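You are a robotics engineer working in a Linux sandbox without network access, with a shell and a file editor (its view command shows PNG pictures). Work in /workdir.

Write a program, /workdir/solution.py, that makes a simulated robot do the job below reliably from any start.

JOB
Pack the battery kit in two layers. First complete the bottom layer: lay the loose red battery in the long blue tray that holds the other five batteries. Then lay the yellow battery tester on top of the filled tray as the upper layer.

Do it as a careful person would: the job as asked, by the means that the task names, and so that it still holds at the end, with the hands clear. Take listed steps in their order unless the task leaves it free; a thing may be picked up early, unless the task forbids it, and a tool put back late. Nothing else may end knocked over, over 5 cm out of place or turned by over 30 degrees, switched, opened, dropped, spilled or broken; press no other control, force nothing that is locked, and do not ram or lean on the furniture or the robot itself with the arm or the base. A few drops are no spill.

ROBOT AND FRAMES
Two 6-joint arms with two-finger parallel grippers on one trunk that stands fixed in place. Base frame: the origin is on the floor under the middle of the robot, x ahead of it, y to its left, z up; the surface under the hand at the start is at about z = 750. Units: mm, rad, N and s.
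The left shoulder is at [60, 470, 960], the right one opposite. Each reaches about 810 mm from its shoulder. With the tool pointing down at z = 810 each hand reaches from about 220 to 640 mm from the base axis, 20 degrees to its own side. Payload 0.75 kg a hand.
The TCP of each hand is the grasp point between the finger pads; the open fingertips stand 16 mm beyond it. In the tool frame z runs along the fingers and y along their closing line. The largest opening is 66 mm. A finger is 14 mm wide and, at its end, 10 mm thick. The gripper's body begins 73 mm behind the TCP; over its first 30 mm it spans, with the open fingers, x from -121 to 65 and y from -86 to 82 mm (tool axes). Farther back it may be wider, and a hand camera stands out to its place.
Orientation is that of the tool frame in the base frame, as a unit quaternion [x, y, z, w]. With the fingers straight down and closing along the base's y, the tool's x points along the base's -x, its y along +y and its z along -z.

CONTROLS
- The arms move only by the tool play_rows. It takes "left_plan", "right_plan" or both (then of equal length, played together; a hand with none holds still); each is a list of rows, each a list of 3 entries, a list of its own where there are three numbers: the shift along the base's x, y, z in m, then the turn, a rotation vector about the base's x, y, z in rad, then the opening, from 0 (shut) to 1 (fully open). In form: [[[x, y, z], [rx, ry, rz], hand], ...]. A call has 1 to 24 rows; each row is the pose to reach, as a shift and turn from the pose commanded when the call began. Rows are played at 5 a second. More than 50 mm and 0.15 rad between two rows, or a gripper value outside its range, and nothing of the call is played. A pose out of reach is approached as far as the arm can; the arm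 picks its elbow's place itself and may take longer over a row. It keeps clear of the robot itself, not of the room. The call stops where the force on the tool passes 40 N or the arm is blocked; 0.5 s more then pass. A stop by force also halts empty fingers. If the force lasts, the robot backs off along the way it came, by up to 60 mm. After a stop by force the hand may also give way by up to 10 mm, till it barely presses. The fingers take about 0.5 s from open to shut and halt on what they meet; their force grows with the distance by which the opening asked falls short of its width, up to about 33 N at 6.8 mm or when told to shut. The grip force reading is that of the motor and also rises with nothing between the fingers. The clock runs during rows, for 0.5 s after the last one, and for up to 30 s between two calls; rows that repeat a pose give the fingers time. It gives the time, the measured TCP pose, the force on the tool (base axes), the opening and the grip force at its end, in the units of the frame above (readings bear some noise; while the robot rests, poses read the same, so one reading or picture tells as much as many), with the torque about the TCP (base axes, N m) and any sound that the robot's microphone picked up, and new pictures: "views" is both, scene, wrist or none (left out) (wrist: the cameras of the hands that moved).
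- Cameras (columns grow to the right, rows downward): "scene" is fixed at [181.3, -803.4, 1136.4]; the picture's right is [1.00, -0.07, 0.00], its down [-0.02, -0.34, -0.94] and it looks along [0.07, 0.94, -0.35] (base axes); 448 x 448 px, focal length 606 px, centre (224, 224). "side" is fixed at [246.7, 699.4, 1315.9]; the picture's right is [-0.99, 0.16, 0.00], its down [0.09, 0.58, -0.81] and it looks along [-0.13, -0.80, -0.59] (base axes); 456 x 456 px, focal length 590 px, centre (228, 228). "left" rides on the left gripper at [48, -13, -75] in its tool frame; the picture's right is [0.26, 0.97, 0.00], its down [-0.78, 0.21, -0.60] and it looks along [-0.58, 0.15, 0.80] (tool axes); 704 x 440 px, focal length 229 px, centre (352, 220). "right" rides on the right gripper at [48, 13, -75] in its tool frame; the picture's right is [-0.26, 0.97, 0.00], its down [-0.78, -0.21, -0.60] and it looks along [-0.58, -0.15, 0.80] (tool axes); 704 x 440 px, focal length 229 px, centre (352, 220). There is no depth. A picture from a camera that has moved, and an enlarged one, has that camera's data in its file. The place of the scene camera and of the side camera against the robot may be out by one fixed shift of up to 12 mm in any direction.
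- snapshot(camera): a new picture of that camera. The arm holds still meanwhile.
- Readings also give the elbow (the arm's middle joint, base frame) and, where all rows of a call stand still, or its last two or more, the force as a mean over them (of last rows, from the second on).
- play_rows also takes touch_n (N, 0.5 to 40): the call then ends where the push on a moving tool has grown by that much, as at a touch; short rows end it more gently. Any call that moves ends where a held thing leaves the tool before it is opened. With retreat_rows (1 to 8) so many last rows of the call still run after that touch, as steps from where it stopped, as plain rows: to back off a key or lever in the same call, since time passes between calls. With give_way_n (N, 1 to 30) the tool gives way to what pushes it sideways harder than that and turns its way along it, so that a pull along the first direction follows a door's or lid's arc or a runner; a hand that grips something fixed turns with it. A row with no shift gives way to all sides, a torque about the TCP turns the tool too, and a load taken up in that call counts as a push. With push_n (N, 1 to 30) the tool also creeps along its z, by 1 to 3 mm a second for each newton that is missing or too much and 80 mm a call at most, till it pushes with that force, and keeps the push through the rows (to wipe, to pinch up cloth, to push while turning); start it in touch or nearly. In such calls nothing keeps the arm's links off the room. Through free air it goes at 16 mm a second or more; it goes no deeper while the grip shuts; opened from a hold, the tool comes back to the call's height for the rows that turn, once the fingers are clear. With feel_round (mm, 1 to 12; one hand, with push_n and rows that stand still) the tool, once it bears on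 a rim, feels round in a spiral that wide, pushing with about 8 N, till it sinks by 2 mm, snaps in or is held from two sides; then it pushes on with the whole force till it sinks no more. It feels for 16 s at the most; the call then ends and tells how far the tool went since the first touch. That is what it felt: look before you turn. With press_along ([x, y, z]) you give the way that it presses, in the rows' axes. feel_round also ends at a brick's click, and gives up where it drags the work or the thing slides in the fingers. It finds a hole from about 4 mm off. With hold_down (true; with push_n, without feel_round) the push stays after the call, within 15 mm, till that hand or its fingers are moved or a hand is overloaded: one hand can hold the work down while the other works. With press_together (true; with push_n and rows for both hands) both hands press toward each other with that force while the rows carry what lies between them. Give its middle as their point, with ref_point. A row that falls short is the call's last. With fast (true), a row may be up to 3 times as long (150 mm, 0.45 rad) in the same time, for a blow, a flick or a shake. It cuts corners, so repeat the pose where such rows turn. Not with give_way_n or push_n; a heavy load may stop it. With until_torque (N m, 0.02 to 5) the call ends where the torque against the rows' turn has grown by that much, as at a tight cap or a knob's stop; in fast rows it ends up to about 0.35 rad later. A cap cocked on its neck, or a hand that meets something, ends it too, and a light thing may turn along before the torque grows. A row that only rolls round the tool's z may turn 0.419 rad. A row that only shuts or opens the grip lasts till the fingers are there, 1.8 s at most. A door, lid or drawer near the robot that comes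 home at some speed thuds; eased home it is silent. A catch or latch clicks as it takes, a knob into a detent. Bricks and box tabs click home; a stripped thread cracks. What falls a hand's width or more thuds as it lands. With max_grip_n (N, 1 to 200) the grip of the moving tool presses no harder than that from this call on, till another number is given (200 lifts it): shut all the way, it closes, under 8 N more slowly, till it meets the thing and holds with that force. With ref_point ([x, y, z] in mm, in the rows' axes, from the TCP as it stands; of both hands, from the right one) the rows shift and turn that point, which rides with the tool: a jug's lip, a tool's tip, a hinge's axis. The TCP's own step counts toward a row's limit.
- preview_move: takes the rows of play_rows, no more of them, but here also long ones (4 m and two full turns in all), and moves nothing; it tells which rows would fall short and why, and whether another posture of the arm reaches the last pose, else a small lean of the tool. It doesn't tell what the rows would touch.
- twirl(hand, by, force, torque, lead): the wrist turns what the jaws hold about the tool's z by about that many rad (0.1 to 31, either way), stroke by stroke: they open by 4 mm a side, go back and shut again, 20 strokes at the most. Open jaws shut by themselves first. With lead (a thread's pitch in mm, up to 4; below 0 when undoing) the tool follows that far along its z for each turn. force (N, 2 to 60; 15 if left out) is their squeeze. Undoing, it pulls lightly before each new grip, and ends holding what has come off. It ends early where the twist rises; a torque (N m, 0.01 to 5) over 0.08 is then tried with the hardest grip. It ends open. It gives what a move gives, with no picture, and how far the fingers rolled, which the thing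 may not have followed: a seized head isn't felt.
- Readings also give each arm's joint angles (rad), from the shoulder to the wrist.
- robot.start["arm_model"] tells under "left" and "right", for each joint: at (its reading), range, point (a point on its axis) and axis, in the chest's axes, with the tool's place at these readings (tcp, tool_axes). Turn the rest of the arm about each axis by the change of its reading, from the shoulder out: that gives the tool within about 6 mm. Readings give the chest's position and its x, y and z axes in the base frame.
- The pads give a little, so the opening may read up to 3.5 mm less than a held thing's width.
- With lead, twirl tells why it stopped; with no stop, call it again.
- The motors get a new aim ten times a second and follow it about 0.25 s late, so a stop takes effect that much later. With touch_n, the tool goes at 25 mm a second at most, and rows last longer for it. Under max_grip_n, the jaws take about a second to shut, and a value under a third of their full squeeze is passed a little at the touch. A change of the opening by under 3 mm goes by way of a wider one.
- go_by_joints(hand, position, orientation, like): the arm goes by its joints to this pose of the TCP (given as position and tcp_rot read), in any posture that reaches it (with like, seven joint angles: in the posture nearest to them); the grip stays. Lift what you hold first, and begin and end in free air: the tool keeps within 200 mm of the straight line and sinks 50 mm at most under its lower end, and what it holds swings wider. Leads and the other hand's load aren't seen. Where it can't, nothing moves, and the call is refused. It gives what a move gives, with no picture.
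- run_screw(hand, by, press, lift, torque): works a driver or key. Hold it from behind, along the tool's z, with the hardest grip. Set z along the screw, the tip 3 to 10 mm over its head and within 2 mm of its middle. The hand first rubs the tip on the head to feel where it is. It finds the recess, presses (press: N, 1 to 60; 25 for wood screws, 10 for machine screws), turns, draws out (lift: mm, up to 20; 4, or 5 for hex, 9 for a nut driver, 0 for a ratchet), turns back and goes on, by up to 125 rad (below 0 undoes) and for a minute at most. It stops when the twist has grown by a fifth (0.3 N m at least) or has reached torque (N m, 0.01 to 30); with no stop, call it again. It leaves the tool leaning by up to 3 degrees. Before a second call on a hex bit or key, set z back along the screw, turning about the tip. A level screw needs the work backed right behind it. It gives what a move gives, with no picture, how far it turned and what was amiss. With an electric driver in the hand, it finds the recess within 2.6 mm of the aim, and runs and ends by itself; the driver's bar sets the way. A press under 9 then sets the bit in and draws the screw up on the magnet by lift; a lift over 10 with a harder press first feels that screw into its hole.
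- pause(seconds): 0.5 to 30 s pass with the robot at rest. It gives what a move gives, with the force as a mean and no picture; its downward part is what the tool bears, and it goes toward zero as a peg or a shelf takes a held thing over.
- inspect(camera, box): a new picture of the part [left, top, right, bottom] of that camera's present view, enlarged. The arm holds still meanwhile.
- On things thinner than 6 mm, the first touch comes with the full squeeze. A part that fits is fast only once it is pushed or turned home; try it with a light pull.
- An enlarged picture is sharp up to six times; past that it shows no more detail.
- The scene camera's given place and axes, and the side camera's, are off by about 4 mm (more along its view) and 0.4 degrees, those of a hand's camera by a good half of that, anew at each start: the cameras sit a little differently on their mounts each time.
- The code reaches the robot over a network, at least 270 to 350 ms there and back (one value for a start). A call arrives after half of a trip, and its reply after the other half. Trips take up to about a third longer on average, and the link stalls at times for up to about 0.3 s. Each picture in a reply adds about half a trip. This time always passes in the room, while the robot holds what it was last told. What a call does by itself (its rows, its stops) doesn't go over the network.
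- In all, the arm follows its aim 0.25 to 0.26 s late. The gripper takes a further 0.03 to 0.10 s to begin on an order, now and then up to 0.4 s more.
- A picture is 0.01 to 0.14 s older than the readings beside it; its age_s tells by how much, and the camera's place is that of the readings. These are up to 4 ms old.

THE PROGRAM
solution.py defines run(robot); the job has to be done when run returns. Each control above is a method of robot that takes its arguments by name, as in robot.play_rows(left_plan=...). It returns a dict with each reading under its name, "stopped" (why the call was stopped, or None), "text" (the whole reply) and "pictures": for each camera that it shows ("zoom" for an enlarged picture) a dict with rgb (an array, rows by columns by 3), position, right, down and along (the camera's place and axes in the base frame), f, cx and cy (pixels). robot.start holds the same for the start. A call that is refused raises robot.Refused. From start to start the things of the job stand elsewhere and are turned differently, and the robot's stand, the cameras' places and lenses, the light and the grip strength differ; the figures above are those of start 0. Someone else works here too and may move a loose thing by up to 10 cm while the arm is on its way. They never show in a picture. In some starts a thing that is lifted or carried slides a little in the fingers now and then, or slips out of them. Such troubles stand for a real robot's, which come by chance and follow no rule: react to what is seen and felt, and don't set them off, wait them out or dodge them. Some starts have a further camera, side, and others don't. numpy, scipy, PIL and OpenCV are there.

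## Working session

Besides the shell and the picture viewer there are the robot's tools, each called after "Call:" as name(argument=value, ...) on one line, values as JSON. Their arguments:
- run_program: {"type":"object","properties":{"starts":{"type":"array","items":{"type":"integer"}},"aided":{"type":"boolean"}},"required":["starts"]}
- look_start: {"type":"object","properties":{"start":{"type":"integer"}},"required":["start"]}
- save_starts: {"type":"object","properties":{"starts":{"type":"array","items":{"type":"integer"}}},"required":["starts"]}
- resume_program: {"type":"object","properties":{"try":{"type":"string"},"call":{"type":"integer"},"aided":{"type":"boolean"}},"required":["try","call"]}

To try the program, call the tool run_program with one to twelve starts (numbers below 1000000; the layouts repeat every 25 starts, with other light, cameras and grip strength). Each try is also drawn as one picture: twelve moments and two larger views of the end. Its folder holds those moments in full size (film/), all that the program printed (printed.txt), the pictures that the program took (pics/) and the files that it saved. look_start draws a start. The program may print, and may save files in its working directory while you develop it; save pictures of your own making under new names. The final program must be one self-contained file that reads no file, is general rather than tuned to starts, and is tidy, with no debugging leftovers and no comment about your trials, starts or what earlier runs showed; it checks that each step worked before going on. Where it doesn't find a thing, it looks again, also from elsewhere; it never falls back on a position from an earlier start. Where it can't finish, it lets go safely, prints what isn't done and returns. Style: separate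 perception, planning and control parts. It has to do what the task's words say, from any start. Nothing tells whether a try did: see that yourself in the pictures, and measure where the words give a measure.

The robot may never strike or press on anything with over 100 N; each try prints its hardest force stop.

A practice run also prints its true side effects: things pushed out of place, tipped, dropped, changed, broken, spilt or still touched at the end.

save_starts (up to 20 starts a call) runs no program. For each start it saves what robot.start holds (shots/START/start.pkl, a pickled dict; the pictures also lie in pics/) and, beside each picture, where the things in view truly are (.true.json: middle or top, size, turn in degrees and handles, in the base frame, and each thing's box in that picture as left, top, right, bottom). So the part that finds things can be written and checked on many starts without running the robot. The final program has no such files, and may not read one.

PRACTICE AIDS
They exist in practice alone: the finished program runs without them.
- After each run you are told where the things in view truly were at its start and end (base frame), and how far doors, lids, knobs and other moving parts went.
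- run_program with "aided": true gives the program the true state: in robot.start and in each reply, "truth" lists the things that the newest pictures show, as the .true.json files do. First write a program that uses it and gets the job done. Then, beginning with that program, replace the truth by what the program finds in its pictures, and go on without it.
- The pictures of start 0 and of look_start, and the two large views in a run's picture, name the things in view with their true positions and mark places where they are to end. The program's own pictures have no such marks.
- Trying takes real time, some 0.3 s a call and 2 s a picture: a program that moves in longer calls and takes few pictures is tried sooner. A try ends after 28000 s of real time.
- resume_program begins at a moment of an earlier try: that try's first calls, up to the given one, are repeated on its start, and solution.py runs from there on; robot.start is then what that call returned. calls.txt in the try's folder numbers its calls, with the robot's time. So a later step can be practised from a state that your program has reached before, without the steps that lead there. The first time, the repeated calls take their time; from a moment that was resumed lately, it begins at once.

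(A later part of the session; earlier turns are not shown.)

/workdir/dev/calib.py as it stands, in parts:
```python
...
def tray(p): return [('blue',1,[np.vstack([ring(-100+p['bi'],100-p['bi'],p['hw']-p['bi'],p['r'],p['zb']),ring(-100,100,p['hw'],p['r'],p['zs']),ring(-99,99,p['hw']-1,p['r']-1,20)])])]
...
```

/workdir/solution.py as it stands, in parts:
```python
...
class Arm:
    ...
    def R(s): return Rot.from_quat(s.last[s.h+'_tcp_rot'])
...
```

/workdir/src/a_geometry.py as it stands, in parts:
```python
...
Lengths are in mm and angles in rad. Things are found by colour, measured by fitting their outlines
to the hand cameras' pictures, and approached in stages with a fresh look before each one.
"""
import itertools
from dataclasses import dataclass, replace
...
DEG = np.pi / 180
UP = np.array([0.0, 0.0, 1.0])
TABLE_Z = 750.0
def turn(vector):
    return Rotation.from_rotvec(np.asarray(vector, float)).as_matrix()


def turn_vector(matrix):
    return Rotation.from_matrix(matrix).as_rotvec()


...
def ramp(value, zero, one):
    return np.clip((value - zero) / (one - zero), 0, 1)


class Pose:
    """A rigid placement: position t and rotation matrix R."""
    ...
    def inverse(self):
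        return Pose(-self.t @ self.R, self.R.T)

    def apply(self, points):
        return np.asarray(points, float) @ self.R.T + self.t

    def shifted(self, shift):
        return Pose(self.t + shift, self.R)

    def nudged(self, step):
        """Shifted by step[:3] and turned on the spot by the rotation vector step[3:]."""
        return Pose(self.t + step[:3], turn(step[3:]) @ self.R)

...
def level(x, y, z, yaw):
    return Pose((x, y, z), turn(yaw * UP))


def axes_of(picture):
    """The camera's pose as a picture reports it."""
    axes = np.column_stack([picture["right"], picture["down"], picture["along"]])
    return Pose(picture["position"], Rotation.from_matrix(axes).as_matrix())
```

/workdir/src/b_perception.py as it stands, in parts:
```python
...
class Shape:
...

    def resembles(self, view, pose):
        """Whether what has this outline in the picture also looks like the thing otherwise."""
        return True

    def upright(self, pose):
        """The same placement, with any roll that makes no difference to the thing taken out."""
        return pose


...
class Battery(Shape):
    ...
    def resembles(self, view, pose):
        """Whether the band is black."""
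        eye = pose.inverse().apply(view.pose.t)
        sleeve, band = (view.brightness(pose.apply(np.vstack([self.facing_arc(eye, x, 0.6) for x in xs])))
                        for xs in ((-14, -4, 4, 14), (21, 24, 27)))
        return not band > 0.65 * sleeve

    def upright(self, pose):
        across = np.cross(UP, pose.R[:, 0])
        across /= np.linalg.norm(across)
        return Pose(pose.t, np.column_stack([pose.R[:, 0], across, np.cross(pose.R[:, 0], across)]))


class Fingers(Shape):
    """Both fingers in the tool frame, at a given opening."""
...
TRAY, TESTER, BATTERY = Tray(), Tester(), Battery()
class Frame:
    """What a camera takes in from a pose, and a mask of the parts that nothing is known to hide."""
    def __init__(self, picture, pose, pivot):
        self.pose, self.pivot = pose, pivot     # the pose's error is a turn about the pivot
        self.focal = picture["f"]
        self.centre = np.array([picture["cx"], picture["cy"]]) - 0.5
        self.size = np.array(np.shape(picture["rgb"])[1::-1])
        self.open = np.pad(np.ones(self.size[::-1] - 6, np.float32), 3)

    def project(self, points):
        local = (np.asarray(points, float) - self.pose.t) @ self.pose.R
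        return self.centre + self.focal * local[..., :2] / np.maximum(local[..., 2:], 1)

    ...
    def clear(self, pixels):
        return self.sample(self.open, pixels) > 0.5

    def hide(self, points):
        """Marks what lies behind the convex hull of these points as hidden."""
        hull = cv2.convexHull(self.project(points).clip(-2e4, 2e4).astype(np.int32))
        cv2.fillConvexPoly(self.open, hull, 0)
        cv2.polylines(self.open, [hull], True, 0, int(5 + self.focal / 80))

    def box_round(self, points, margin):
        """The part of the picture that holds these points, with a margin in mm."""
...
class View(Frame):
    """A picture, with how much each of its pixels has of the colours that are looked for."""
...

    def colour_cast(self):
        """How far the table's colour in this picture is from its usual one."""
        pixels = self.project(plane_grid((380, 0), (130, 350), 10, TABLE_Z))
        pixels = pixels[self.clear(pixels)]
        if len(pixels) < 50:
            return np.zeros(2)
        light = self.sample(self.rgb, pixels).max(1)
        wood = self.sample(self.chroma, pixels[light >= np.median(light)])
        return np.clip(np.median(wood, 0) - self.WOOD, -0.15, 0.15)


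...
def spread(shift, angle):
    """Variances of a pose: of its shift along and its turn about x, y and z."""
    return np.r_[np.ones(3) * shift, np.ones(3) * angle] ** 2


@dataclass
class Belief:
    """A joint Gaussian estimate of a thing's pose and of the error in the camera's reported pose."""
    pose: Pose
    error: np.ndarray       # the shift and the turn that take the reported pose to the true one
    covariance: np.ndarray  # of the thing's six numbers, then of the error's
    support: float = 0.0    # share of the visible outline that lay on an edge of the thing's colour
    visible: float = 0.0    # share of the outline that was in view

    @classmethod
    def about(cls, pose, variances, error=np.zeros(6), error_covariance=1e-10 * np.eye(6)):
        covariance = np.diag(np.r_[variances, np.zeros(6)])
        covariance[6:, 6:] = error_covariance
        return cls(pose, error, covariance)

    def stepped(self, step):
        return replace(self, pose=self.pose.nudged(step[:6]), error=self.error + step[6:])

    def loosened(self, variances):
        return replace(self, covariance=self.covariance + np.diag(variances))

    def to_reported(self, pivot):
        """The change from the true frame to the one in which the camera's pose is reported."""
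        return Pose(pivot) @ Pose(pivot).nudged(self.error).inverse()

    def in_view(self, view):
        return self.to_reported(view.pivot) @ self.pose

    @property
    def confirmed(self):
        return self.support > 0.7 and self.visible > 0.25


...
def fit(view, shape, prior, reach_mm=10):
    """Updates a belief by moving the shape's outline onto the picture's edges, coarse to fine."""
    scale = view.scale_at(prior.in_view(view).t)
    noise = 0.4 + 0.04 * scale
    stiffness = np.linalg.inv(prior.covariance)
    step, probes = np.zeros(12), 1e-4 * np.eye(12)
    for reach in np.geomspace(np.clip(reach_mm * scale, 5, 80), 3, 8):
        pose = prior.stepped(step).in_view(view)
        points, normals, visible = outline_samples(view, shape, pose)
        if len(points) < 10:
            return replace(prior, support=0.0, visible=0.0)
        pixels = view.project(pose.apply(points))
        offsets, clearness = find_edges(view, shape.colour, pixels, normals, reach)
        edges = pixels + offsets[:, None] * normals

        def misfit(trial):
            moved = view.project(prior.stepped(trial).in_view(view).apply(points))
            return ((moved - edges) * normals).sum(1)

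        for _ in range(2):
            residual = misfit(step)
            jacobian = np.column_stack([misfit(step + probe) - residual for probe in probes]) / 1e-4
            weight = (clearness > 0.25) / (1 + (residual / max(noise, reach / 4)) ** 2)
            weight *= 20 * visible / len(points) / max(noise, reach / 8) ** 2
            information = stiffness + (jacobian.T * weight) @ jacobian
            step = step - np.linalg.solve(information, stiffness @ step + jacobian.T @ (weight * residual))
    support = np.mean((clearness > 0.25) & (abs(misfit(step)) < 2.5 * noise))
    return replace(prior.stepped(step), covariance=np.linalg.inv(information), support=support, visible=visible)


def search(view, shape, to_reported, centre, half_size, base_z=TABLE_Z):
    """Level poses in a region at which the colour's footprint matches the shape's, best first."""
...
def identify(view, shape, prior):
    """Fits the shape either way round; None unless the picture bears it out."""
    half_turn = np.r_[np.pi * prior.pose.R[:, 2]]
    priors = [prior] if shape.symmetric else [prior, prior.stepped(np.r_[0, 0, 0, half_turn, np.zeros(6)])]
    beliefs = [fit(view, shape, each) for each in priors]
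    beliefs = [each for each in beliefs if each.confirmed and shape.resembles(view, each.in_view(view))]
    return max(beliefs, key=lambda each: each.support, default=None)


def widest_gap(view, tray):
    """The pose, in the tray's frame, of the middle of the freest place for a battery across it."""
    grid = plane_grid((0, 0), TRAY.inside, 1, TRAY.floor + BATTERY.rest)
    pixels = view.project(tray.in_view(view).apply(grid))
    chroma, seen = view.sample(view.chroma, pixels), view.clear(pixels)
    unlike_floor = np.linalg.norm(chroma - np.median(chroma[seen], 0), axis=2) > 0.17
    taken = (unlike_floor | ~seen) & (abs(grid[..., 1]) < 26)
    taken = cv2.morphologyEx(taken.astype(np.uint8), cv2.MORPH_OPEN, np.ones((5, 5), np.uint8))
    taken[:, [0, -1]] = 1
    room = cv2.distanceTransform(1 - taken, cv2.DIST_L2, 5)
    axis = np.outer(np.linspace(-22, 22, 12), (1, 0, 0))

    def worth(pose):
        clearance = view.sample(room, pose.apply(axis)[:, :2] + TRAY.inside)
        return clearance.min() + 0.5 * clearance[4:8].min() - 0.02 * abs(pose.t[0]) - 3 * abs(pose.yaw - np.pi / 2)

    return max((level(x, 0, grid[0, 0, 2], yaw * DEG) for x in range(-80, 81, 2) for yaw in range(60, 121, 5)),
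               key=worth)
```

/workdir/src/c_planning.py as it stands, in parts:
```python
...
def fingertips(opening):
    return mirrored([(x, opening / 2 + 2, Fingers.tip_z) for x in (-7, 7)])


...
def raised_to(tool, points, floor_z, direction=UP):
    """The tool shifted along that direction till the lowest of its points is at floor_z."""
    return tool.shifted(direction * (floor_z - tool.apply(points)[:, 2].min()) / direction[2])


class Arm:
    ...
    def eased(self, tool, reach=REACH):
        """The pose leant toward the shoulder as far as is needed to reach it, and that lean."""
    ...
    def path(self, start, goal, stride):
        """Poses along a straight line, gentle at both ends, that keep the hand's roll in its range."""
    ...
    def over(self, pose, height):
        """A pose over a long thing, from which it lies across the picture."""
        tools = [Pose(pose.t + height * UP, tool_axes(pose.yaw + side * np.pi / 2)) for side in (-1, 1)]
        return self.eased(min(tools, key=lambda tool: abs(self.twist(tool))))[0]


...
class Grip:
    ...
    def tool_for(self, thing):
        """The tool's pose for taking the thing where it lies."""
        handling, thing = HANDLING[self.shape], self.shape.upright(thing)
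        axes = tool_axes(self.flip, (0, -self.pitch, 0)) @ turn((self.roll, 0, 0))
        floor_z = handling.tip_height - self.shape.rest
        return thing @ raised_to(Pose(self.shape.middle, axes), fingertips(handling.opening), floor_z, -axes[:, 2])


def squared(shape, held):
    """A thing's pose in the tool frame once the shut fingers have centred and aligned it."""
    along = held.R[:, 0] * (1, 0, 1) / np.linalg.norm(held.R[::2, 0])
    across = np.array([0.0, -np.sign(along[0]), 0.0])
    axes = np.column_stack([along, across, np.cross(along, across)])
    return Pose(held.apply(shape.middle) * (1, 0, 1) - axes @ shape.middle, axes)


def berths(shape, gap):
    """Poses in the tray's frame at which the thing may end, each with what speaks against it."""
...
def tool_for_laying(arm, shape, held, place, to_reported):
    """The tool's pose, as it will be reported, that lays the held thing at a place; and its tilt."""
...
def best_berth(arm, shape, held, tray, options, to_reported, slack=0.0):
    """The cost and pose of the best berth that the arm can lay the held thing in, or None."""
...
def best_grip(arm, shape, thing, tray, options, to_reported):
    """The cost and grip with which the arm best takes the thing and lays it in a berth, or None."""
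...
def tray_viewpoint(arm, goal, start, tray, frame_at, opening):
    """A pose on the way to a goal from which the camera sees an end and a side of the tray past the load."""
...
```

```bash
cd /workdir/src && python3 - <<'EOF'
p='b_perception.py';s=open(p).read()
s=s.replace('''    def resembles(self, view, pose):
        """Whether what has this outline in the picture also looks like the thing otherwise."""
        return True
''','''    def likeness(self, view, pose):
        """From 0 to 1, how much what has this outline in the picture is like the thing otherwise."""
        return 1.0
''').replace('''    def resembles(self, view, pose):
        """Whether the band is black."""''','''    def likeness(self, view, pose):
        """How black the band is."""''').replace("        return not band > 0.65 * sleeve\n","        return np.nan_to_num(ramp(band / sleeve, 0.7, 0.1), nan=0.3)\n")
s=s.replace('''    beliefs = [each for each in beliefs if each.confirmed and shape.resembles(view, each.in_view(view))]
    return max(beliefs, key=lambda each: each.support, default=None)
''','''    rated = [(shape.likeness(view, each.in_view(view)), each) for each in beliefs if each.confirmed]
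    likeness, belief = max(rated, key=lambda pair: pair[0] + pair[1].support, default=(0, None))
    return belief if likeness > 0 else None
''').replace("half_turn = np.r_[np.pi * prior.pose.R[:, 2]]","half_turn = np.r_[0, 0, 0, np.pi * prior.pose.R[:, 2], np.zeros(6)]").replace("prior.stepped(np.r_[0, 0, 0, half_turn, np.zeros(6)])","prior.stepped(half_turn)")
s=s.replace('''    def loosened(self, variances):
        return replace(self, covariance=self.covariance + np.diag(variances))

''','')
s=s.replace('''    def to_reported(self, pivot):
        """The change from the true frame to the one in which the camera's pose is reported."""
        return Pose(pivot) @ Pose(pivot).nudged(self.error).inverse()

    def in_view(self, view):
        return self.to_reported(view.pivot) @ self.pose
''','''    def in_view(self, view):
        return true_to_reported(self.error, view.pivot) @ self.pose
''').replace('''@dataclass
class Belief:''','''def true_to_reported(error, pivot):
    """The change of frame from true places to those at which a hand with that error finds them."""
    return Pose(pivot) @ Pose(pivot).nudged(error).inverse()


@dataclass
class Belief:''')
s=s.replace('''    visible: float = 0.0    # share of the outline that was in view
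''','''    visible: float = 0.0    # share of the outline that was in view
    strain: float = 0.0     # how far the picture drew it from the prior, in standard deviations
''').replace("return self.support > 0.7 and self.visible > 0.25","return self.support > 0.7 and self.visible > 0.25 and self.strain < 5")
s=s.replace("    return replace(prior.stepped(step), covariance=np.linalg.inv(information), support=support, visible=visible)","""    return replace(prior.stepped(step), covariance=np.linalg.inv(information), support=support,
                   visible=visible, strain=np.sqrt(step @ stiffness @ step))""")
s=s.replace("pixels = view.project(tray.in_view(view).apply(grid))","pixels = view.project(tray.apply(grid))")
s=s.replace('''    def colour_cast(self):''','''    def seen_from(self, tool):
        """The same view, with its places given in the tool's frame."""
        view = copy.copy(self)
        view.pose, view.pivot = tool.inverse() @ self.pose, np.zeros(3)
        return view

    def colour_cast(self):''')
open(p,'w').write(s)
p='a_geometry.py';s=open(p).read()
s=s.replace("import itertools","import copy\nimport itertools").replace('''    @property
    def yaw(self):''','''    def angle_to(self, other):
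        return np.linalg.norm(turn_vector(other.R @ self.R.T))

    @property
    def yaw(self):''')
open(p,'w').write(s)
EOF
cat > d_control.py <<'EOF'

# ========================================================================================= control

class Setback(Exception):
    """A step has not worked; the attempt is given up and the job looked at anew."""


class Hand:
    """Moves one arm. Its joints are soft, so each move is the step from the reading to the goal."""
    TOUCH = 12.0        # N

    def __init__(self, robot, side):
        self.robot, self.side, self.arm = robot, side, Arm(side)
        self.load = self.held = None        # the shape that it holds, and its pose in the tool frame
        self.read(robot.start)
        self.opening = FULL_OPENING

    def read(self, reply):
        axes = Rotation.from_quat(reply[f"{self.side}_tcp_rot"]).as_matrix()
        self.pose, self.width = Pose(reply[f"{self.side}_position"], axes), reply[f"{self.side}_grip_width"]

    def play(self, origin, poses, **options):
        """Plays the steps from origin to each of the poses; tells whether the call was stopped."""
        rows = [[((pose.t - origin.t) / 1000).tolist(), turn_vector(pose.R @ origin.R.T).tolist(),
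                 self.opening / FULL_OPENING] for pose in poses]
        reply = self.robot.play_rows(**{f"{self.side}_plan": rows}, **options)
        self.read(reply)
        if self.load and self.width < self.load.width - 6:
            lost, self.load = self.load, None
            raise Setback(f"the {lost.name} has slipped out of the fingers")
        return bool(reply["stopped"])

    def move(self, goal, stride=25, **options):
        """Goes straight to the goal and lets the arm settle; tells whether it was stopped on the way."""
        poses = [self.pose] + self.arm.path(self.pose, goal, stride)
        poses += poses[-1:] * 3
        return any(self.play(poses[first], poses[first + 1:first + 21], **options)
                   for first in range(0, len(poses) - 1, 20))

    def move_freely(self, goal, stride=25):
        if self.move(goal, stride):
            raise Setback(f"the {self.side} hand was stopped on its way")

    def set_opening(self, opening):
        self.opening = opening
        self.play(self.pose, [self.pose] * 3)

    def lowest_z(self):
        points = self.held.apply(self.load.body) if self.load else fingertips(self.width)
        return self.pose.apply(points)[:, 2].min()

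    def rise(self):
        """Straight up, till the fingers and the load pass over what stands on the table."""
        clear_z = TABLE_Z + (CARRY if self.load else 80)
        for _ in range(3):
            if self.lowest_z() > clear_z - 5:
                return
            self.move_freely(self.pose.shifted((clear_z - self.lowest_z() + 12) * UP), 15)

    def travel(self, goal):
        if np.linalg.norm(goal.t - self.pose.t) > 20 or self.pose.angle_to(goal) > 10 * DEG:
            self.rise()
            self.move_freely(goal, 20 if self.load else 30)

    def miss(self, goal):
        """How far the hand is beside the goal."""
        return np.linalg.norm((goal.t - self.pose.t)[:2])

    def line_up(self, goal):
        """Comes down to hover over the goal, then works off what friction has left sideways."""
        for _ in range(6):
            z = min(goal.t[2] + HOVER, max(self.pose.t[2], goal.t[2] + HOVER - 10))
            axes = goal.R if self.pose.angle_to(goal) > 1.2 * DEG else self.pose.R
            self.move_freely(Pose((*goal.t[:2], z), axes), 10)
            if self.miss(goal) < 1.5 and self.pose.t[2] < goal.t[2] + HOVER + 6:
                return

    def lower(self, goal):
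        """Sinks to the goal or till it touches; tells how far over the goal it has ended."""
        touches = 0
        for step in range(4):
            left = self.pose.t[2] - goal.t[2]
            if left < 0.7:
                break
            touched = self.move(Pose(goal.t, self.pose.R), 5, touch_n=self.TOUCH)
            short = self.pose.t[2] - goal.t[2]
            touches += touched
            if touches == 2 or (touched and short < 3) or (step and not touches and short > 0.7 * left):
                self.play(self.pose, [self.pose.shifted(min(short + 1, 3) * UP)])   # takes the weight off
                break
        return self.pose.t[2] - goal.t[2]

    def grasp(self, shape, held):
        self.set_opening(0.0)
        if abs(self.width - shape.width) > 4:
            self.set_opening(HANDLING[shape].opening)
            raise Setback(f"the fingers have not closed on the {shape.name}")
        self.load, self.held = shape, held

    def release(self):
        shape, self.load = self.load, None
        self.set_opening(HANDLING[shape].release)


class Eye:
    """A hand's camera. It learns how it sits on the hand, and how far off the hand's readings are."""
    ON_TABLE = (0.4, 0.3 * DEG)         # doubt about the height and the tilt of a thing
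    ANYHOW = (8.0, 10 * DEG)

    def __init__(self, hand):
        self.hand = hand
        self.picture = hand.robot.start["pictures"][hand.side]
        self.mount = self.reported_mount = hand.pose.inverse() @ axes_of(self.picture)
        self.cast = np.zeros(2)
        self.error, self.learnt_at = np.zeros(6), hand.pose
        self.doubt = np.diag(spread((0.01, 0.01, 5), (3.5 * DEG, 3.5 * DEG, 1e-4)))

    def masked(self, frame, tool, with_load):
        for points in Fingers(self.hand.width).bulk:
            frame.hide(tool.apply(points))
        if with_load and self.hand.load:
            frame.hide((tool @ self.hand.held).apply(self.hand.load.body))
        return frame

    def frame_at(self, tool):
        return self.masked(Frame(self.picture, tool @ self.mount, tool.t), tool, True)

    def look(self, points=None, margin=15):
        """A new picture, enlarged round some points (as reported) if they are given."""
        hand, side = self.hand, self.hand.side
        if points is None:
            picture = hand.robot.snapshot(camera=side)["pictures"][side]
        else:
            box = self.frame_at(hand.pose).box_round(points, margin)
            picture = hand.robot.inspect(camera=side, box=box)["pictures"]["zoom"]
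        hand.pose = axes_of(picture) @ self.reported_mount.inverse()
        return self.masked(View(picture, hand.pose @ self.mount, hand.pose.t, self.cast), hand.pose, False)

    def calibrate(self):
        """Takes the colour cast from the table, and the camera's true place from the open fingertips."""
        fingers, view = Fingers(self.hand.width), self.look()
        self.cast = self.cast + view.colour_cast()
        for reach in (6, 2):
            view = view.seen_from(self.hand.pose)
            view.unhide()
            seen = fit(view, fingers, Belief.about(Pose(), spread(2, 0.1 * DEG)), reach)
            if seen.support < 0.5:
                return False
            self.mount = seen.pose.inverse() @ self.mount
            if reach > 2:
                view = self.look(self.hand.pose.apply(fingertips(self.hand.width)), 20)
        return True

    def swing_to(self, point):
        """Turns the learnt error with the arm, about its shoulder, to where the TCP is at a point."""
        (x0, y0, _), (x1, y1, _) = (t - self.hand.arm.shoulder for t in (self.learnt_at.t, point))
        return np.kron(np.eye(2), turn((np.arctan2(y1, x1) - np.arctan2(y0, x0)) * UP))

    def to_reported(self, pivot):
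        return true_to_reported(self.swing_to(pivot) @ self.error, pivot)

    def reported(self, pose):
        return self.to_reported(self.hand.pose.t) @ pose

    def prior(self, shape, pose, lie, reach):
        """What is known before a look about a thing that is within about reach of a pose."""
        if lie == self.ON_TABLE:
            pose = level(*pose.t[:2], TABLE_Z + shape.rest, pose.yaw)
        tool, swing = self.hand.pose, self.swing_to(self.hand.pose.t)
        change = np.linalg.norm(tool.t - self.learnt_at.t) / 100 + tool.angle_to(self.learnt_at)
        drift = spread((0, 0, 0.4 + change), np.array([1, 1, 0]) * (0.2 + 0.4 * change) * DEG)
        return Belief.about(pose, spread((reach, reach, lie[0]), (lie[1], lie[1], reach * DEG)),
                            swing @ self.error, swing @ self.doubt @ swing.T + np.diag(drift))

    def learn(self, shape, belief):
        self.error, self.doubt, self.learnt_at = belief.error, belief.covariance[6:, 6:], self.hand.pose
        return shape.upright(belief.pose)

    def spot(self, shape, centre, half_size, base_z=TABLE_Z, lies=(ON_TABLE, ANYHOW)):
        """Searches a region for a thing and checks each candidate in an enlarged picture."""
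        view = self.look()
        for pose in search(view, shape, self.to_reported(view.pivot), centre, half_size, base_z):
            self.view = self.look(self.reported(pose).apply(shape.body))
            for lie in lies:
                belief = identify(self.view, shape, self.prior(shape, pose, lie, 20))
                if belief:
                    return self.learn(shape, belief)
        return None

    def follow(self, shape, pose):
        """Measures a thing again that should still be at a pose."""
        lifted = abs(pose.t[2] - TABLE_Z - shape.rest) > 2 or pose.R[2, 2] < np.cos(2 * DEG)
        view = self.look(self.reported(pose).apply(shape.body))
        belief = fit(view, shape, self.prior(shape, pose, self.ANYHOW if lifted else self.ON_TABLE, 5))
        if not belief.confirmed:
            raise Setback(f"the {shape.name} is no longer seen where it was")
        return self.learn(shape, belief)

    def measure_load(self, view):
        """Updates where the held thing sits in the fingers, if the picture shows that."""
        hand = self.hand
        for doubt in (1, 4):
            prior = Belief.about(hand.held, spread((3 * doubt, 1, 2 * doubt), np.array([1, 3 * doubt, 1]) * DEG))
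            belief = fit(view.seen_from(hand.pose), hand.load, prior, 6 * doubt)
            if belief.confirmed:
                hand.held = squared(hand.load, belief.pose)
                return True
        return False

    def check_load(self):
        return self.measure_load(self.look((self.hand.pose @ self.hand.held).apply(self.hand.load.body)))

    def follow_tray(self, tray, reach):
        """Measures the load and, past it, as much of the tray as is in view."""
        view = self.look()
        self.measure_load(view)
        belief = fit(self.masked(view, self.hand.pose, True), TRAY, self.prior(TRAY, tray, self.ON_TABLE, reach / 2), reach)
        if belief.visible < 0.1:
            return tray
        if belief.support < 0.6 or belief.strain > 5:
            raise Setback("the tray is no longer seen where it was")
        return self.learn(TRAY, belief)

EOF
cat > e_job.py <<'EOF'

# ========================================================================================= the job

class Packer:
    ATTEMPTS = 8
    TABLE = ((400, 0), (260, 520))      # middle and half size of the region that is searched

    def __init__(self, robot):
        self.eyes = [Eye(Hand(robot, side)) for side in ("right", "left")]
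        self.tray = None
        self.origin = None              # the pose of the hand as it took up its load

    def rest(self, eye):
        eye.hand.travel(eye.hand.arm.lookouts()[0])
        if eye.hand.opening < FULL_OPENING:
            eye.hand.set_opening(FULL_OPENING)

    def bring(self, eye, goal):
        """Takes one hand to a goal, with the other out of its way."""
        for other in self.eyes:
            if other is not eye:
                self.rest(other)
        eye.hand.travel(goal)

    def prepare(self):
        for eye in self.eyes:
            self.rest(eye)
        for eye in self.eyes:
            for lookout in eye.hand.arm.lookouts():
                self.bring(eye, lookout)
                if eye.calibrate():
                    break

    def find(self, shape):
        """Looks over the table from one place after another."""
        for lookouts in zip(*(eye.hand.arm.lookouts() for eye in self.eyes)):
            for eye, lookout in zip(self.eyes, lookouts):
                self.bring(eye, lookout)
                pose = eye.spot(shape, *self.TABLE)
                if pose:
                    return pose
        raise Setback(f"the {shape.name} is nowhere to be seen")

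    def survey_tray(self):
        """Measures the tray from right above; gives the camera that has done so."""
        for _ in range(4):
            guess = self.tray or self.find(TRAY)
            eye = min(self.eyes, key=lambda eye: np.linalg.norm(eye.hand.arm.shoulder - guess.t)
                      + 150 * (eye.hand.pose.t[2] > 960))
            self.bring(eye, eye.hand.arm.over(guess, 135))
            eye.hand.set_opening(FULL_OPENING)
            self.tray = eye.spot(TRAY, guess.t[:2], (220, 220), lies=(Eye.ON_TABLE,))
            if self.tray and np.linalg.norm(self.tray.t - guess.t) < 30:
                return eye
        raise Setback("the tray could not be measured")

    def choose_grip(self, shape, thing, options):
        choices = [(best_grip(eye.hand.arm, shape, thing, self.tray, options, eye.to_reported), eye)
                   for eye in self.eyes]
        choices = [(*choice, eye) for choice, eye in choices if choice]
        if not choices:
            raise Setback(f"neither hand can take the {shape.name} to the tray")
        _, grip, eye = min(choices, key=lambda choice: choice[0])
        return eye, grip

    def pick_up(self, shape, thing, options):
        """Takes the thing up and gives the camera of the hand that holds it."""
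        def goal():
            tool = grip.tool_for(thing)
            return eye.to_reported(tool.t) @ tool

        def backed_off(distance):
            return hand.arm.eased(goal() @ Pose((0, 0, -distance)))[0]

        for look in range(4):
            eye, grip = self.choose_grip(shape, thing, options)
            hand, stand_off = eye.hand, None
            stand_off = backed_off(100)
            if look and hand.miss(stand_off) < 30 and hand.pose.angle_to(stand_off) < 20 * DEG:
                break
            self.bring(eye, stand_off)
            thing = eye.spot(shape, thing.t[:2], (170, 170), thing.t[2] - shape.rest)
            if not thing:
                raise Setback(f"the {shape.name} is not where it was seen")
        hand.opening = HANDLING[shape].opening
        hand.move_freely(backed_off(55), 15)
        thing = eye.follow(shape, thing)
        for _ in range(3):
            hand.line_up(goal())
            thing = eye.follow(shape, thing)
            if hand.miss(goal()) < 3:
                break
        if hand.miss(goal()) > 5 or hand.lower(goal()) > 4:
            raise Setback(f"the fingers did not get round the {shape.name}")
        self.origin = hand.pose
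        hand.grasp(shape, squared(shape, hand.pose.inverse() @ eye.reported(thing)))
        hand.rise()
        eye.check_load()
        return eye

    def lay_down(self, eye, options):
        hand, shape = eye.hand, eye.hand.load

        def choose():
            choice = best_berth(hand.arm, shape, hand.held, self.tray, options, eye.to_reported, slack=8)
            if not choice:
                raise Setback(f"the {shape.name} can't be laid down as it is held")
            return choice[1]

        def goal():
            return tool_for_laying(hand.arm, shape, hand.held, self.tray @ berth, eye.to_reported)[0]

        def carried():
            tool = raised_to(goal(), hand.held.apply(shape.body), TABLE_Z + CARRY + 5)
            return hand.arm.eased(tool)[0]

        berth = choose()
        self.bring(eye, tray_viewpoint(hand.arm, carried(), hand.pose, eye.to_reported(goal().t) @ self.tray,
                                       eye.frame_at, hand.width))
        self.tray = eye.follow_tray(self.tray, 25)
        options = [option for option in options if option[0].angle_to(berth) < 1]
        berth = choose()
        hand.travel(carried())
        self.tray = eye.follow_tray(self.tray, 12)
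        for _ in range(3):
            hand.line_up(goal())
            self.tray = eye.follow_tray(self.tray, 8)
            if hand.miss(goal()) < 3:
                break
        if hand.miss(goal()) > 6 or hand.lower(goal()) > 6:
            raise Setback(f"the {shape.name} did not get down to its place")
        hand.release()
        hand.rise()

    def let_go(self):
        """Sets down any load where it was taken from, and lifts the hands clear."""
        for hand in (eye.hand for eye in self.eyes):
            for _ in range(3):
                try:
                    if hand.load:
                        hand.travel(raised_to(self.origin, hand.held.apply(hand.load.body), TABLE_Z + CARRY))
                        hand.line_up(self.origin)
                        hand.lower(self.origin)
                        hand.release()
                    hand.rise()
                    break
                except Setback as setback:
                    print(f"While letting go, {setback}.")

    def pack(self, shape):
        """Works till the thing is seen in its place; tells whether it is."""
        for attempts_left in range(self.ATTEMPTS, -1, -1):
            try:
                eye = self.survey_tray()
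                options = berths(shape, widest_gap(eye.view, eye.reported(self.tray)))
                layer = TRAY.floor + (0 if shape is BATTERY else BATTERY.width)
                thing = eye.spot(shape, self.tray.t[:2], (130, 130), TABLE_Z + layer, (Eye.ANYHOW,))
                if thing and is_packed(shape, thing, self.tray):
                    return True
                if attempts_left:
                    self.lay_down(self.pick_up(shape, thing or self.find(shape), options), options)
            except Setback as setback:
                print(f"Starting over: {setback}.")
                self.let_go()
        return False


def run(robot):
    packer = Packer(robot)
    to_do = [(BATTERY, "the red battery is not in the tray"), (TESTER, "the tester is not on top of the tray")]
    try:
        packer.prepare()
        while to_do and packer.pack(to_do[0][0]):
            to_do.pop(0)
        for eye in packer.eyes:
            packer.rest(eye)
    except (Setback, robot.Refused) as trouble:
        print(f"Stopped: {trouble}")
        packer.let_go()
    print("Not done: " + "; ".join(text for _, text in to_do) + "." if to_do else "The kit is packed.")
EOF
python3 - <<'EOF'
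p='/workdir/src/b_perception.py';s=open(p).read()
s=s.replace("        self.open = np.pad(np.ones(self.size[::-1] - 6, np.float32), 3)\n","        self.unhide()\n\n    def unhide(self):\n        self.open = np.pad(np.ones(self.size[::-1] - 6, np.float32), 3)\n")
open(p,'w').write(s)
EOF
cat > /workdir/dev/hook.py <<'EOF'


# ---- practice hook: logs only
import pickle as _pk, traceback as _tb
np.set_printoptions(precision=1,suppress=True,linewidth=200)
_S=dict(n=0,t=0,truth={},log=[])
def _truth(r):
    for t in r.get('truth') or []:
        if 'size' in t and 'centre' in t:
            c=t['centre'];a=np.radians(t['yaw'])
            if t['name']=='battery tray': _S['truth']['tray']=np.r_[c,t['yaw']]
            if t['name']=='battery tester': _S['truth']['tester']=np.r_[c,t['yaw']]
class _R:
    def __init__(s,r): s._r=r;s.start=r.start;s.Refused=r.Refused
    def __getattr__(s,k):
        def f(**a):
            r=getattr(s._r,k)(**a);_S['n']+=1;_S['t']=r.get('time_s',_S['t']);_S['last']=r;_truth(r)
            if r.get('stopped') or 'out of reach' in r['text'] or 'fall' in r['text'] or 'thud' in r['text']: print('   !!',_S['n'],r['text'].split('time_s')[0][:260].replace('\n',' '),[l for l in r['text'].split('\n') if 'sound' in l or 'thud' in l])
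            return r
        return f
_fit=fit
def fit(view,shape,prior,reach_mm=10):
    b=_fit(view,shape,prior,reach_mm);k=len(_S['log'])
    print(f"  fit#{k} c{_S['n']} {shape.name} z{view.focal/229:.1f} sup {b.support:.2f} vis {b.visible:.2f} str {b.strain:.1f} t {b.pose.t} yaw {b.pose.yaw/DEG:.1f} tilt {np.degrees(np.arcsin(b.pose.R[2,:2]))} dz {b.error[2]:.1f} w {b.error[3:5]/DEG}")
    ok,buf=cv2.imencode('.jpg',view.rgb[...,::-1].astype(np.uint8),[1,97,cv2.IMWRITE_JPEG_SAMPLING_FACTOR,cv2.IMWRITE_JPEG_SAMPLING_FACTOR_444])
    pk=lambda q:(q.pose.t,q.pose.R,q.error,q.covariance)
    _S['log'].append(dict(jpg=buf,open=cv2.imencode('.png',view.open.astype(np.uint8))[1],pose=(view.pose.t,view.pose.R),pivot=view.pivot,f=view.focal,c=view.centre,shape=shape.name,prior=pk(prior),post=pk(b),reach=reach_mm,cast=_S.get('cast'),support=b.support))
    return b
_look=Eye.look
def _lk(s,*a,**k): _S['cast']=s.cast;return _look(s,*a,**k)
Eye.look=_lk
_move=Hand.move
def _mv(s,goal,stride=25,**o):
    r=_move(s,goal,stride,**o)
    print(f" mv c{_S['n']} t{_S['t']} {s.side[0]} {goal.t} err {s.pose.t-goal.t} rot {turn_vector(s.pose.R@goal.R.T)/DEG} F {_S['last'][s.side+'_ft_force']} w {s.width} {'T' if o else ''}{' STOP' if r else ''}");return r
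Hand.move=_mv
def _wrap(cls,name):
    f=getattr(cls,name)
    def g(s,*a,**k):
        r=f(s,*a,**k);print('==',name,*[x.name for x in a if isinstance(x,Shape)],'->',(r[0].hand.side,r[1].flip//3,round(r[1].pitch/DEG),round(r[1].roll/DEG)) if name=='choose_grip' else round(r,1) if isinstance(r,float) else '',getattr(s,'width',''));return r
    setattr(cls,name,g)
for _c,_n in((Packer,'choose_grip'),(Packer,'survey_tray'),(Hand,'lower'),(Hand,'grasp'),(Hand,'release')): _wrap(_c,_n)
_ip=is_packed
def is_packed(shape,thing,tray):
    r=_ip(shape,thing,tray);p=tray.inverse()@thing;print('== packed',shape.name,r,p.apply(shape.middle*(1,1,0)),round(p.yaw/DEG),np.degrees(np.arcsin(p.R[2,:2])));return r
_wg=widest_gap
def widest_gap(v,t):
    g=_wg(v,t);print('== gap',g.t,round(g.yaw/DEG));return g
_run=run
def run(robot):
    try: _run(_R(robot))
    except Exception: print(_tb.format_exc())
    _pk.dump(_S['log'],open('fits.pkl','wb'))
EOF
cat > /workdir/dev/build.sh <<'EOF'
#!/bin/bash
cd /workdir; cat src/[a-e]_*.py > solution.py
[ "$1" = final ] || cat dev/hook.py >> solution.py
python3 -c "import solution" && rm -rf __pycache__; wc -l solution.py
EOF
chmod +x /workdir/dev/build.sh; /workdir/dev/build.sh
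```

```text
1156 solution.py
```

Call:
run_program(starts=[0])

```text
start 0: the program ran to its end; ended at 204 s after 109 calls; force stops 2, the hardest at 40 N; side effects: none; picture: runs/006_start0/film.png
truly, at the start (base frame, mm): rechargeable battery middle [360.0, -300.0, 757.0], turned 130.0 degrees; battery tray top [309.0, -61.0, 753.0], turned 26.0 degrees; battery tester middle [249.0, 235.0, 763.0], turned 1.0 degrees; battery tray middle [309.0, -61.0, 760.0], turned 26.0 degrees; rechargeable battery middle [375.0, -31.0, 761.0], turned 50.0 degrees; battery tester button middle [250.0, 193.0, 778.0], slid to -0.0 (shut 0.0, open 2.0); rechargeable battery middle [323.0, -62.0, 761.0], turned 32.0 degrees; marker pen middle [475.0, 10.0, 759.0], turned -102.0 degrees; rechargeable battery middle [283.0, -70.0, 761.0], turned 9.0 degrees; solid state drive middle [500.0, 135.0, 753.0], turned -104.0 degrees; duplicator power switch middle [564.0, 51.0, 810.0], turned to -9.0 degrees (shut -9.0, open 9.0); rechargeable battery middle [256.0, -91.0, 761.0], turned 30.0 degrees; red game controller right stick middle [521.0, -181.0, 801.0], turned to 0.0 degrees (shut -22.0, open 22.0); rechargeable battery middle [235.0, -90.0, 761.0], turned 28.0 degrees; clone button middle [560.0, -50.0, 811.0], slid to -0.0 (shut 0.0, open 2.0); red game controller direction pad middle [519.0, -129.0, 794.0], slid to -0.0 (shut 0.0, open 2.0)
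truly, at the end (base frame, mm): rechargeable battery middle [338.0, -48.0, 761.0], turned -150.0 degrees; battery tray top [309.0, -61.0, 753.0], turned 26.0 degrees; battery tester middle [303.0, -62.0, 780.0], turned -61.0 degrees; battery tray middle [309.0, -61.0, 760.0], turned 26.0 degrees; sponge middle [468.0, -325.0, 766.0]; usb stick middle [448.0, 280.0, 754.0], turned -74.0 degrees; mug middle [510.0, -455.0, 797.0], turned -150.0 degrees; lid middle [570.0, -555.0, 960.0], turned -90.0 degrees; print button middle [582.0, -346.0, 803.0], slid to -0.0 (shut 0.0, open 2.0); battery tester button middle [266.0, -83.0, 795.0], slid to -0.0 (shut 0.0, open 2.0); battery charger middle [540.0, 280.0, 763.0], turned -96.0 degrees; red game controller right stick middle [521.0, -181.0, 801.0], turned to 0.0 degrees (shut -22.0, open 22.0); water bottle middle [570.0, -555.0, 856.0], turned -90.0 degrees; rechargeable battery middle [256.0, -91.0, 761.0], turned 30.0 degrees; rechargeable battery middle [235.0, -90.0, 761.0], turned 28.0 degrees; rechargeable battery middle [283.0, -70.0, 761.0], turned 9.0 degrees
truly, parts that move: battery tester button slides from 0 (shut) to 2 (open) mm: -0 at the start, -0 to -0 on the way, -0 at the end; duplicator power switch turns from -9 (shut) to 9 (open) degrees: -9 at the start, -9 to -9 on the way, -9 at the end; red game controller right stick turns from -22 (shut) to 22 (open) degrees: 0 at the start, 0 to 0 on the way, 0 at the end; clone button slides from 0 (shut) to 2 (open) mm: -0 at the start, -0 to -0 on the way, -0 at the end; red game controller direction pad slides from 0 (shut) to 2 (open) mm: -0 at the start, -0 to -0 on the way, -0 at the end; print button slides from 0 (shut) to 2 (open) mm: -0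 at the start, -0 to -0 on the way, -0 at the end; label printer lid turns from 0 (shut) to 105 (open) degrees: -0 at the start, -0 to -0 on the way, -0 at the end; red game controller left stick turns from -22 (shut) to 22 (open) degrees: 0 at the start, 0 to 0 on the way, 0 at the end
3 23. ] yaw 179.4 tilt [ 0.7 -1.1] dz 0.0 w [0. 0.]
  fit#43 c88 tray z1.0 sup 0.95 vis 0.38 str 0.7 t [304.5 -67.  750. ] yaw 25.1 tilt [0. 0.] dz 1.2 w [0.1 0.9]
 mv c89 t166.3 l [305.1 -66.7 834.3] err [ 2.4  1.1 -0.1] rot [-0.  -0.3 -0. ] F [-12.7, 29.4, -0.2] w 50.1 
  fit#44 c90 tester z1.0 sup 0.82 vis 0.83 str 1.2 t [-0.3  0.1 22.9] yaw 179.4 tilt [ 0.8 -1.1] dz 0.0 w [ 0. -0.]
  fit#45 c90 tray z1.0 sup 1.00 vis 0.14 str 0.1 t [304.6 -67.2 750. ] yaw 25.3 tilt [ 0. -0.] dz 1.0 w [0.3 0.9]
 mv c91 t169.4 l [305.1 -67.  815.1] err [-0.2  2.4  1.5] rot [ 0.2 -0.3 -0.2] F [-13.6, 31.4, 0.2] w 50.1 
 mv c92 t171.4 l [305.1 -67.  815.1] err [-0.1 -0.1 -0.4] rot [0. 0. 0.] F [-13.4, 31.7, -0.5] w 50.1 
  fit#46 c93 tester z1.0 sup 0.85 vis 0.83 str 1.6 t [-0.3  0.3 23. ] yaw 179.4 tilt [ 0.6 -1.5] dz -0.0 w [0. 0.]
  fit#47 c93 tray z1.0 sup 1.00 vis 0.13 str 0.2 t [304.7 -67.4 750. ] yaw 25.4 tilt [-0.  0.] dz 1.1 w [0.4 0.9]
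 mv c94 t175.1 l [305.2 -67.2 790. ] err [-0.5 -2.1  5.6] rot [-0.5 -0.4  0. ] F [4.0, -6.6, 4.1] w 50.1 T
   !! 95  []
 mv c95 t176.7 l [305.2 -67.2 790. ] err [-1.5  0.3  2.9] rot [0.5 0.2 0. ] F [-11.3, 27.0, -0.2] w 50.1 T STOP
== lower -> 5.0 50.1
== release ->  61.8
 mv c98 t182.3 l [302.8 -65.8 859.4] err [ -2.4   1.2 -20.3] rot [1.7 0.7 0. ] F [-1.1, 3.5, -8.1] w 61.8 
 mv c99 t184.6 l [300.4 -64.6 858.9] err [ 1.5 -3.6 11.3] rot [-1.  -0.4 -0. ] F [-7.6, 16.9, -5.5] w 61.8 
   !! 100  []
 mv c100 t186.4 l [304.7 -67.4 885. ] err [ -3.1  -1.1 -20.1] rot [  5.5  -2.  -75.1] F [9.7, -20.7, 4.2] w 61.8  STOP
Starting over: the left hand was stopped on its way.
   !! 101  []
 mv c101 t189.1 l [304.7 -67.4 885. ] err [ -4.    0.8 -25.2] rot [  4.9   0.2 -44.3] F [-7.6, 16.4, -0.7] w 61.8  STOP
Starting over: the left hand was stopped on its way.
 mv c102 t192.6 l [304.7 -67.4 885. ] err [ -1.8   4.9 -18.2] rot [ 2.2  0.3 -0.2] F [-2.1, 5.8, -7.6] w 61.8 
  fit#48 c105 tray z2.0 sup 0.96 vis 0.84 str 0.8 t [308.3 -64.6 750. ] yaw 25.3 tilt [-0.  0.] dz 0.3 w [0.8 0.1]
== survey_tray ->  
== gap [ 0.   0.  10.7] 90
  fit#49 c107 tester z2.9 sup 0.44 vis 0.95 str 0.6 t [301.6 -66.5 768.6] yaw 27.7 tilt [-5.1 -1.9] dz 0.3 w [0.8 0.1]
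  fit#50 c107 tester z2.9 sup 0.95 vis 0.96 str 0.1 t [302.1 -66.2 767.2] yaw -151.4 tilt [-0.3  0.3] dz 0.3 w [0.8 0.1]
== packed tester True [-6.3  1.2 17.2] -177 [-0.4  0.3]
 mv c109 t203.7 l [ 290.  380. 1000.] err [ 2.1 -5.9 21. ] rot [ 0.7 -1.8  0.2] F [10.7, -6.2, 2.2] w 66.0 
The kit is packed.
```

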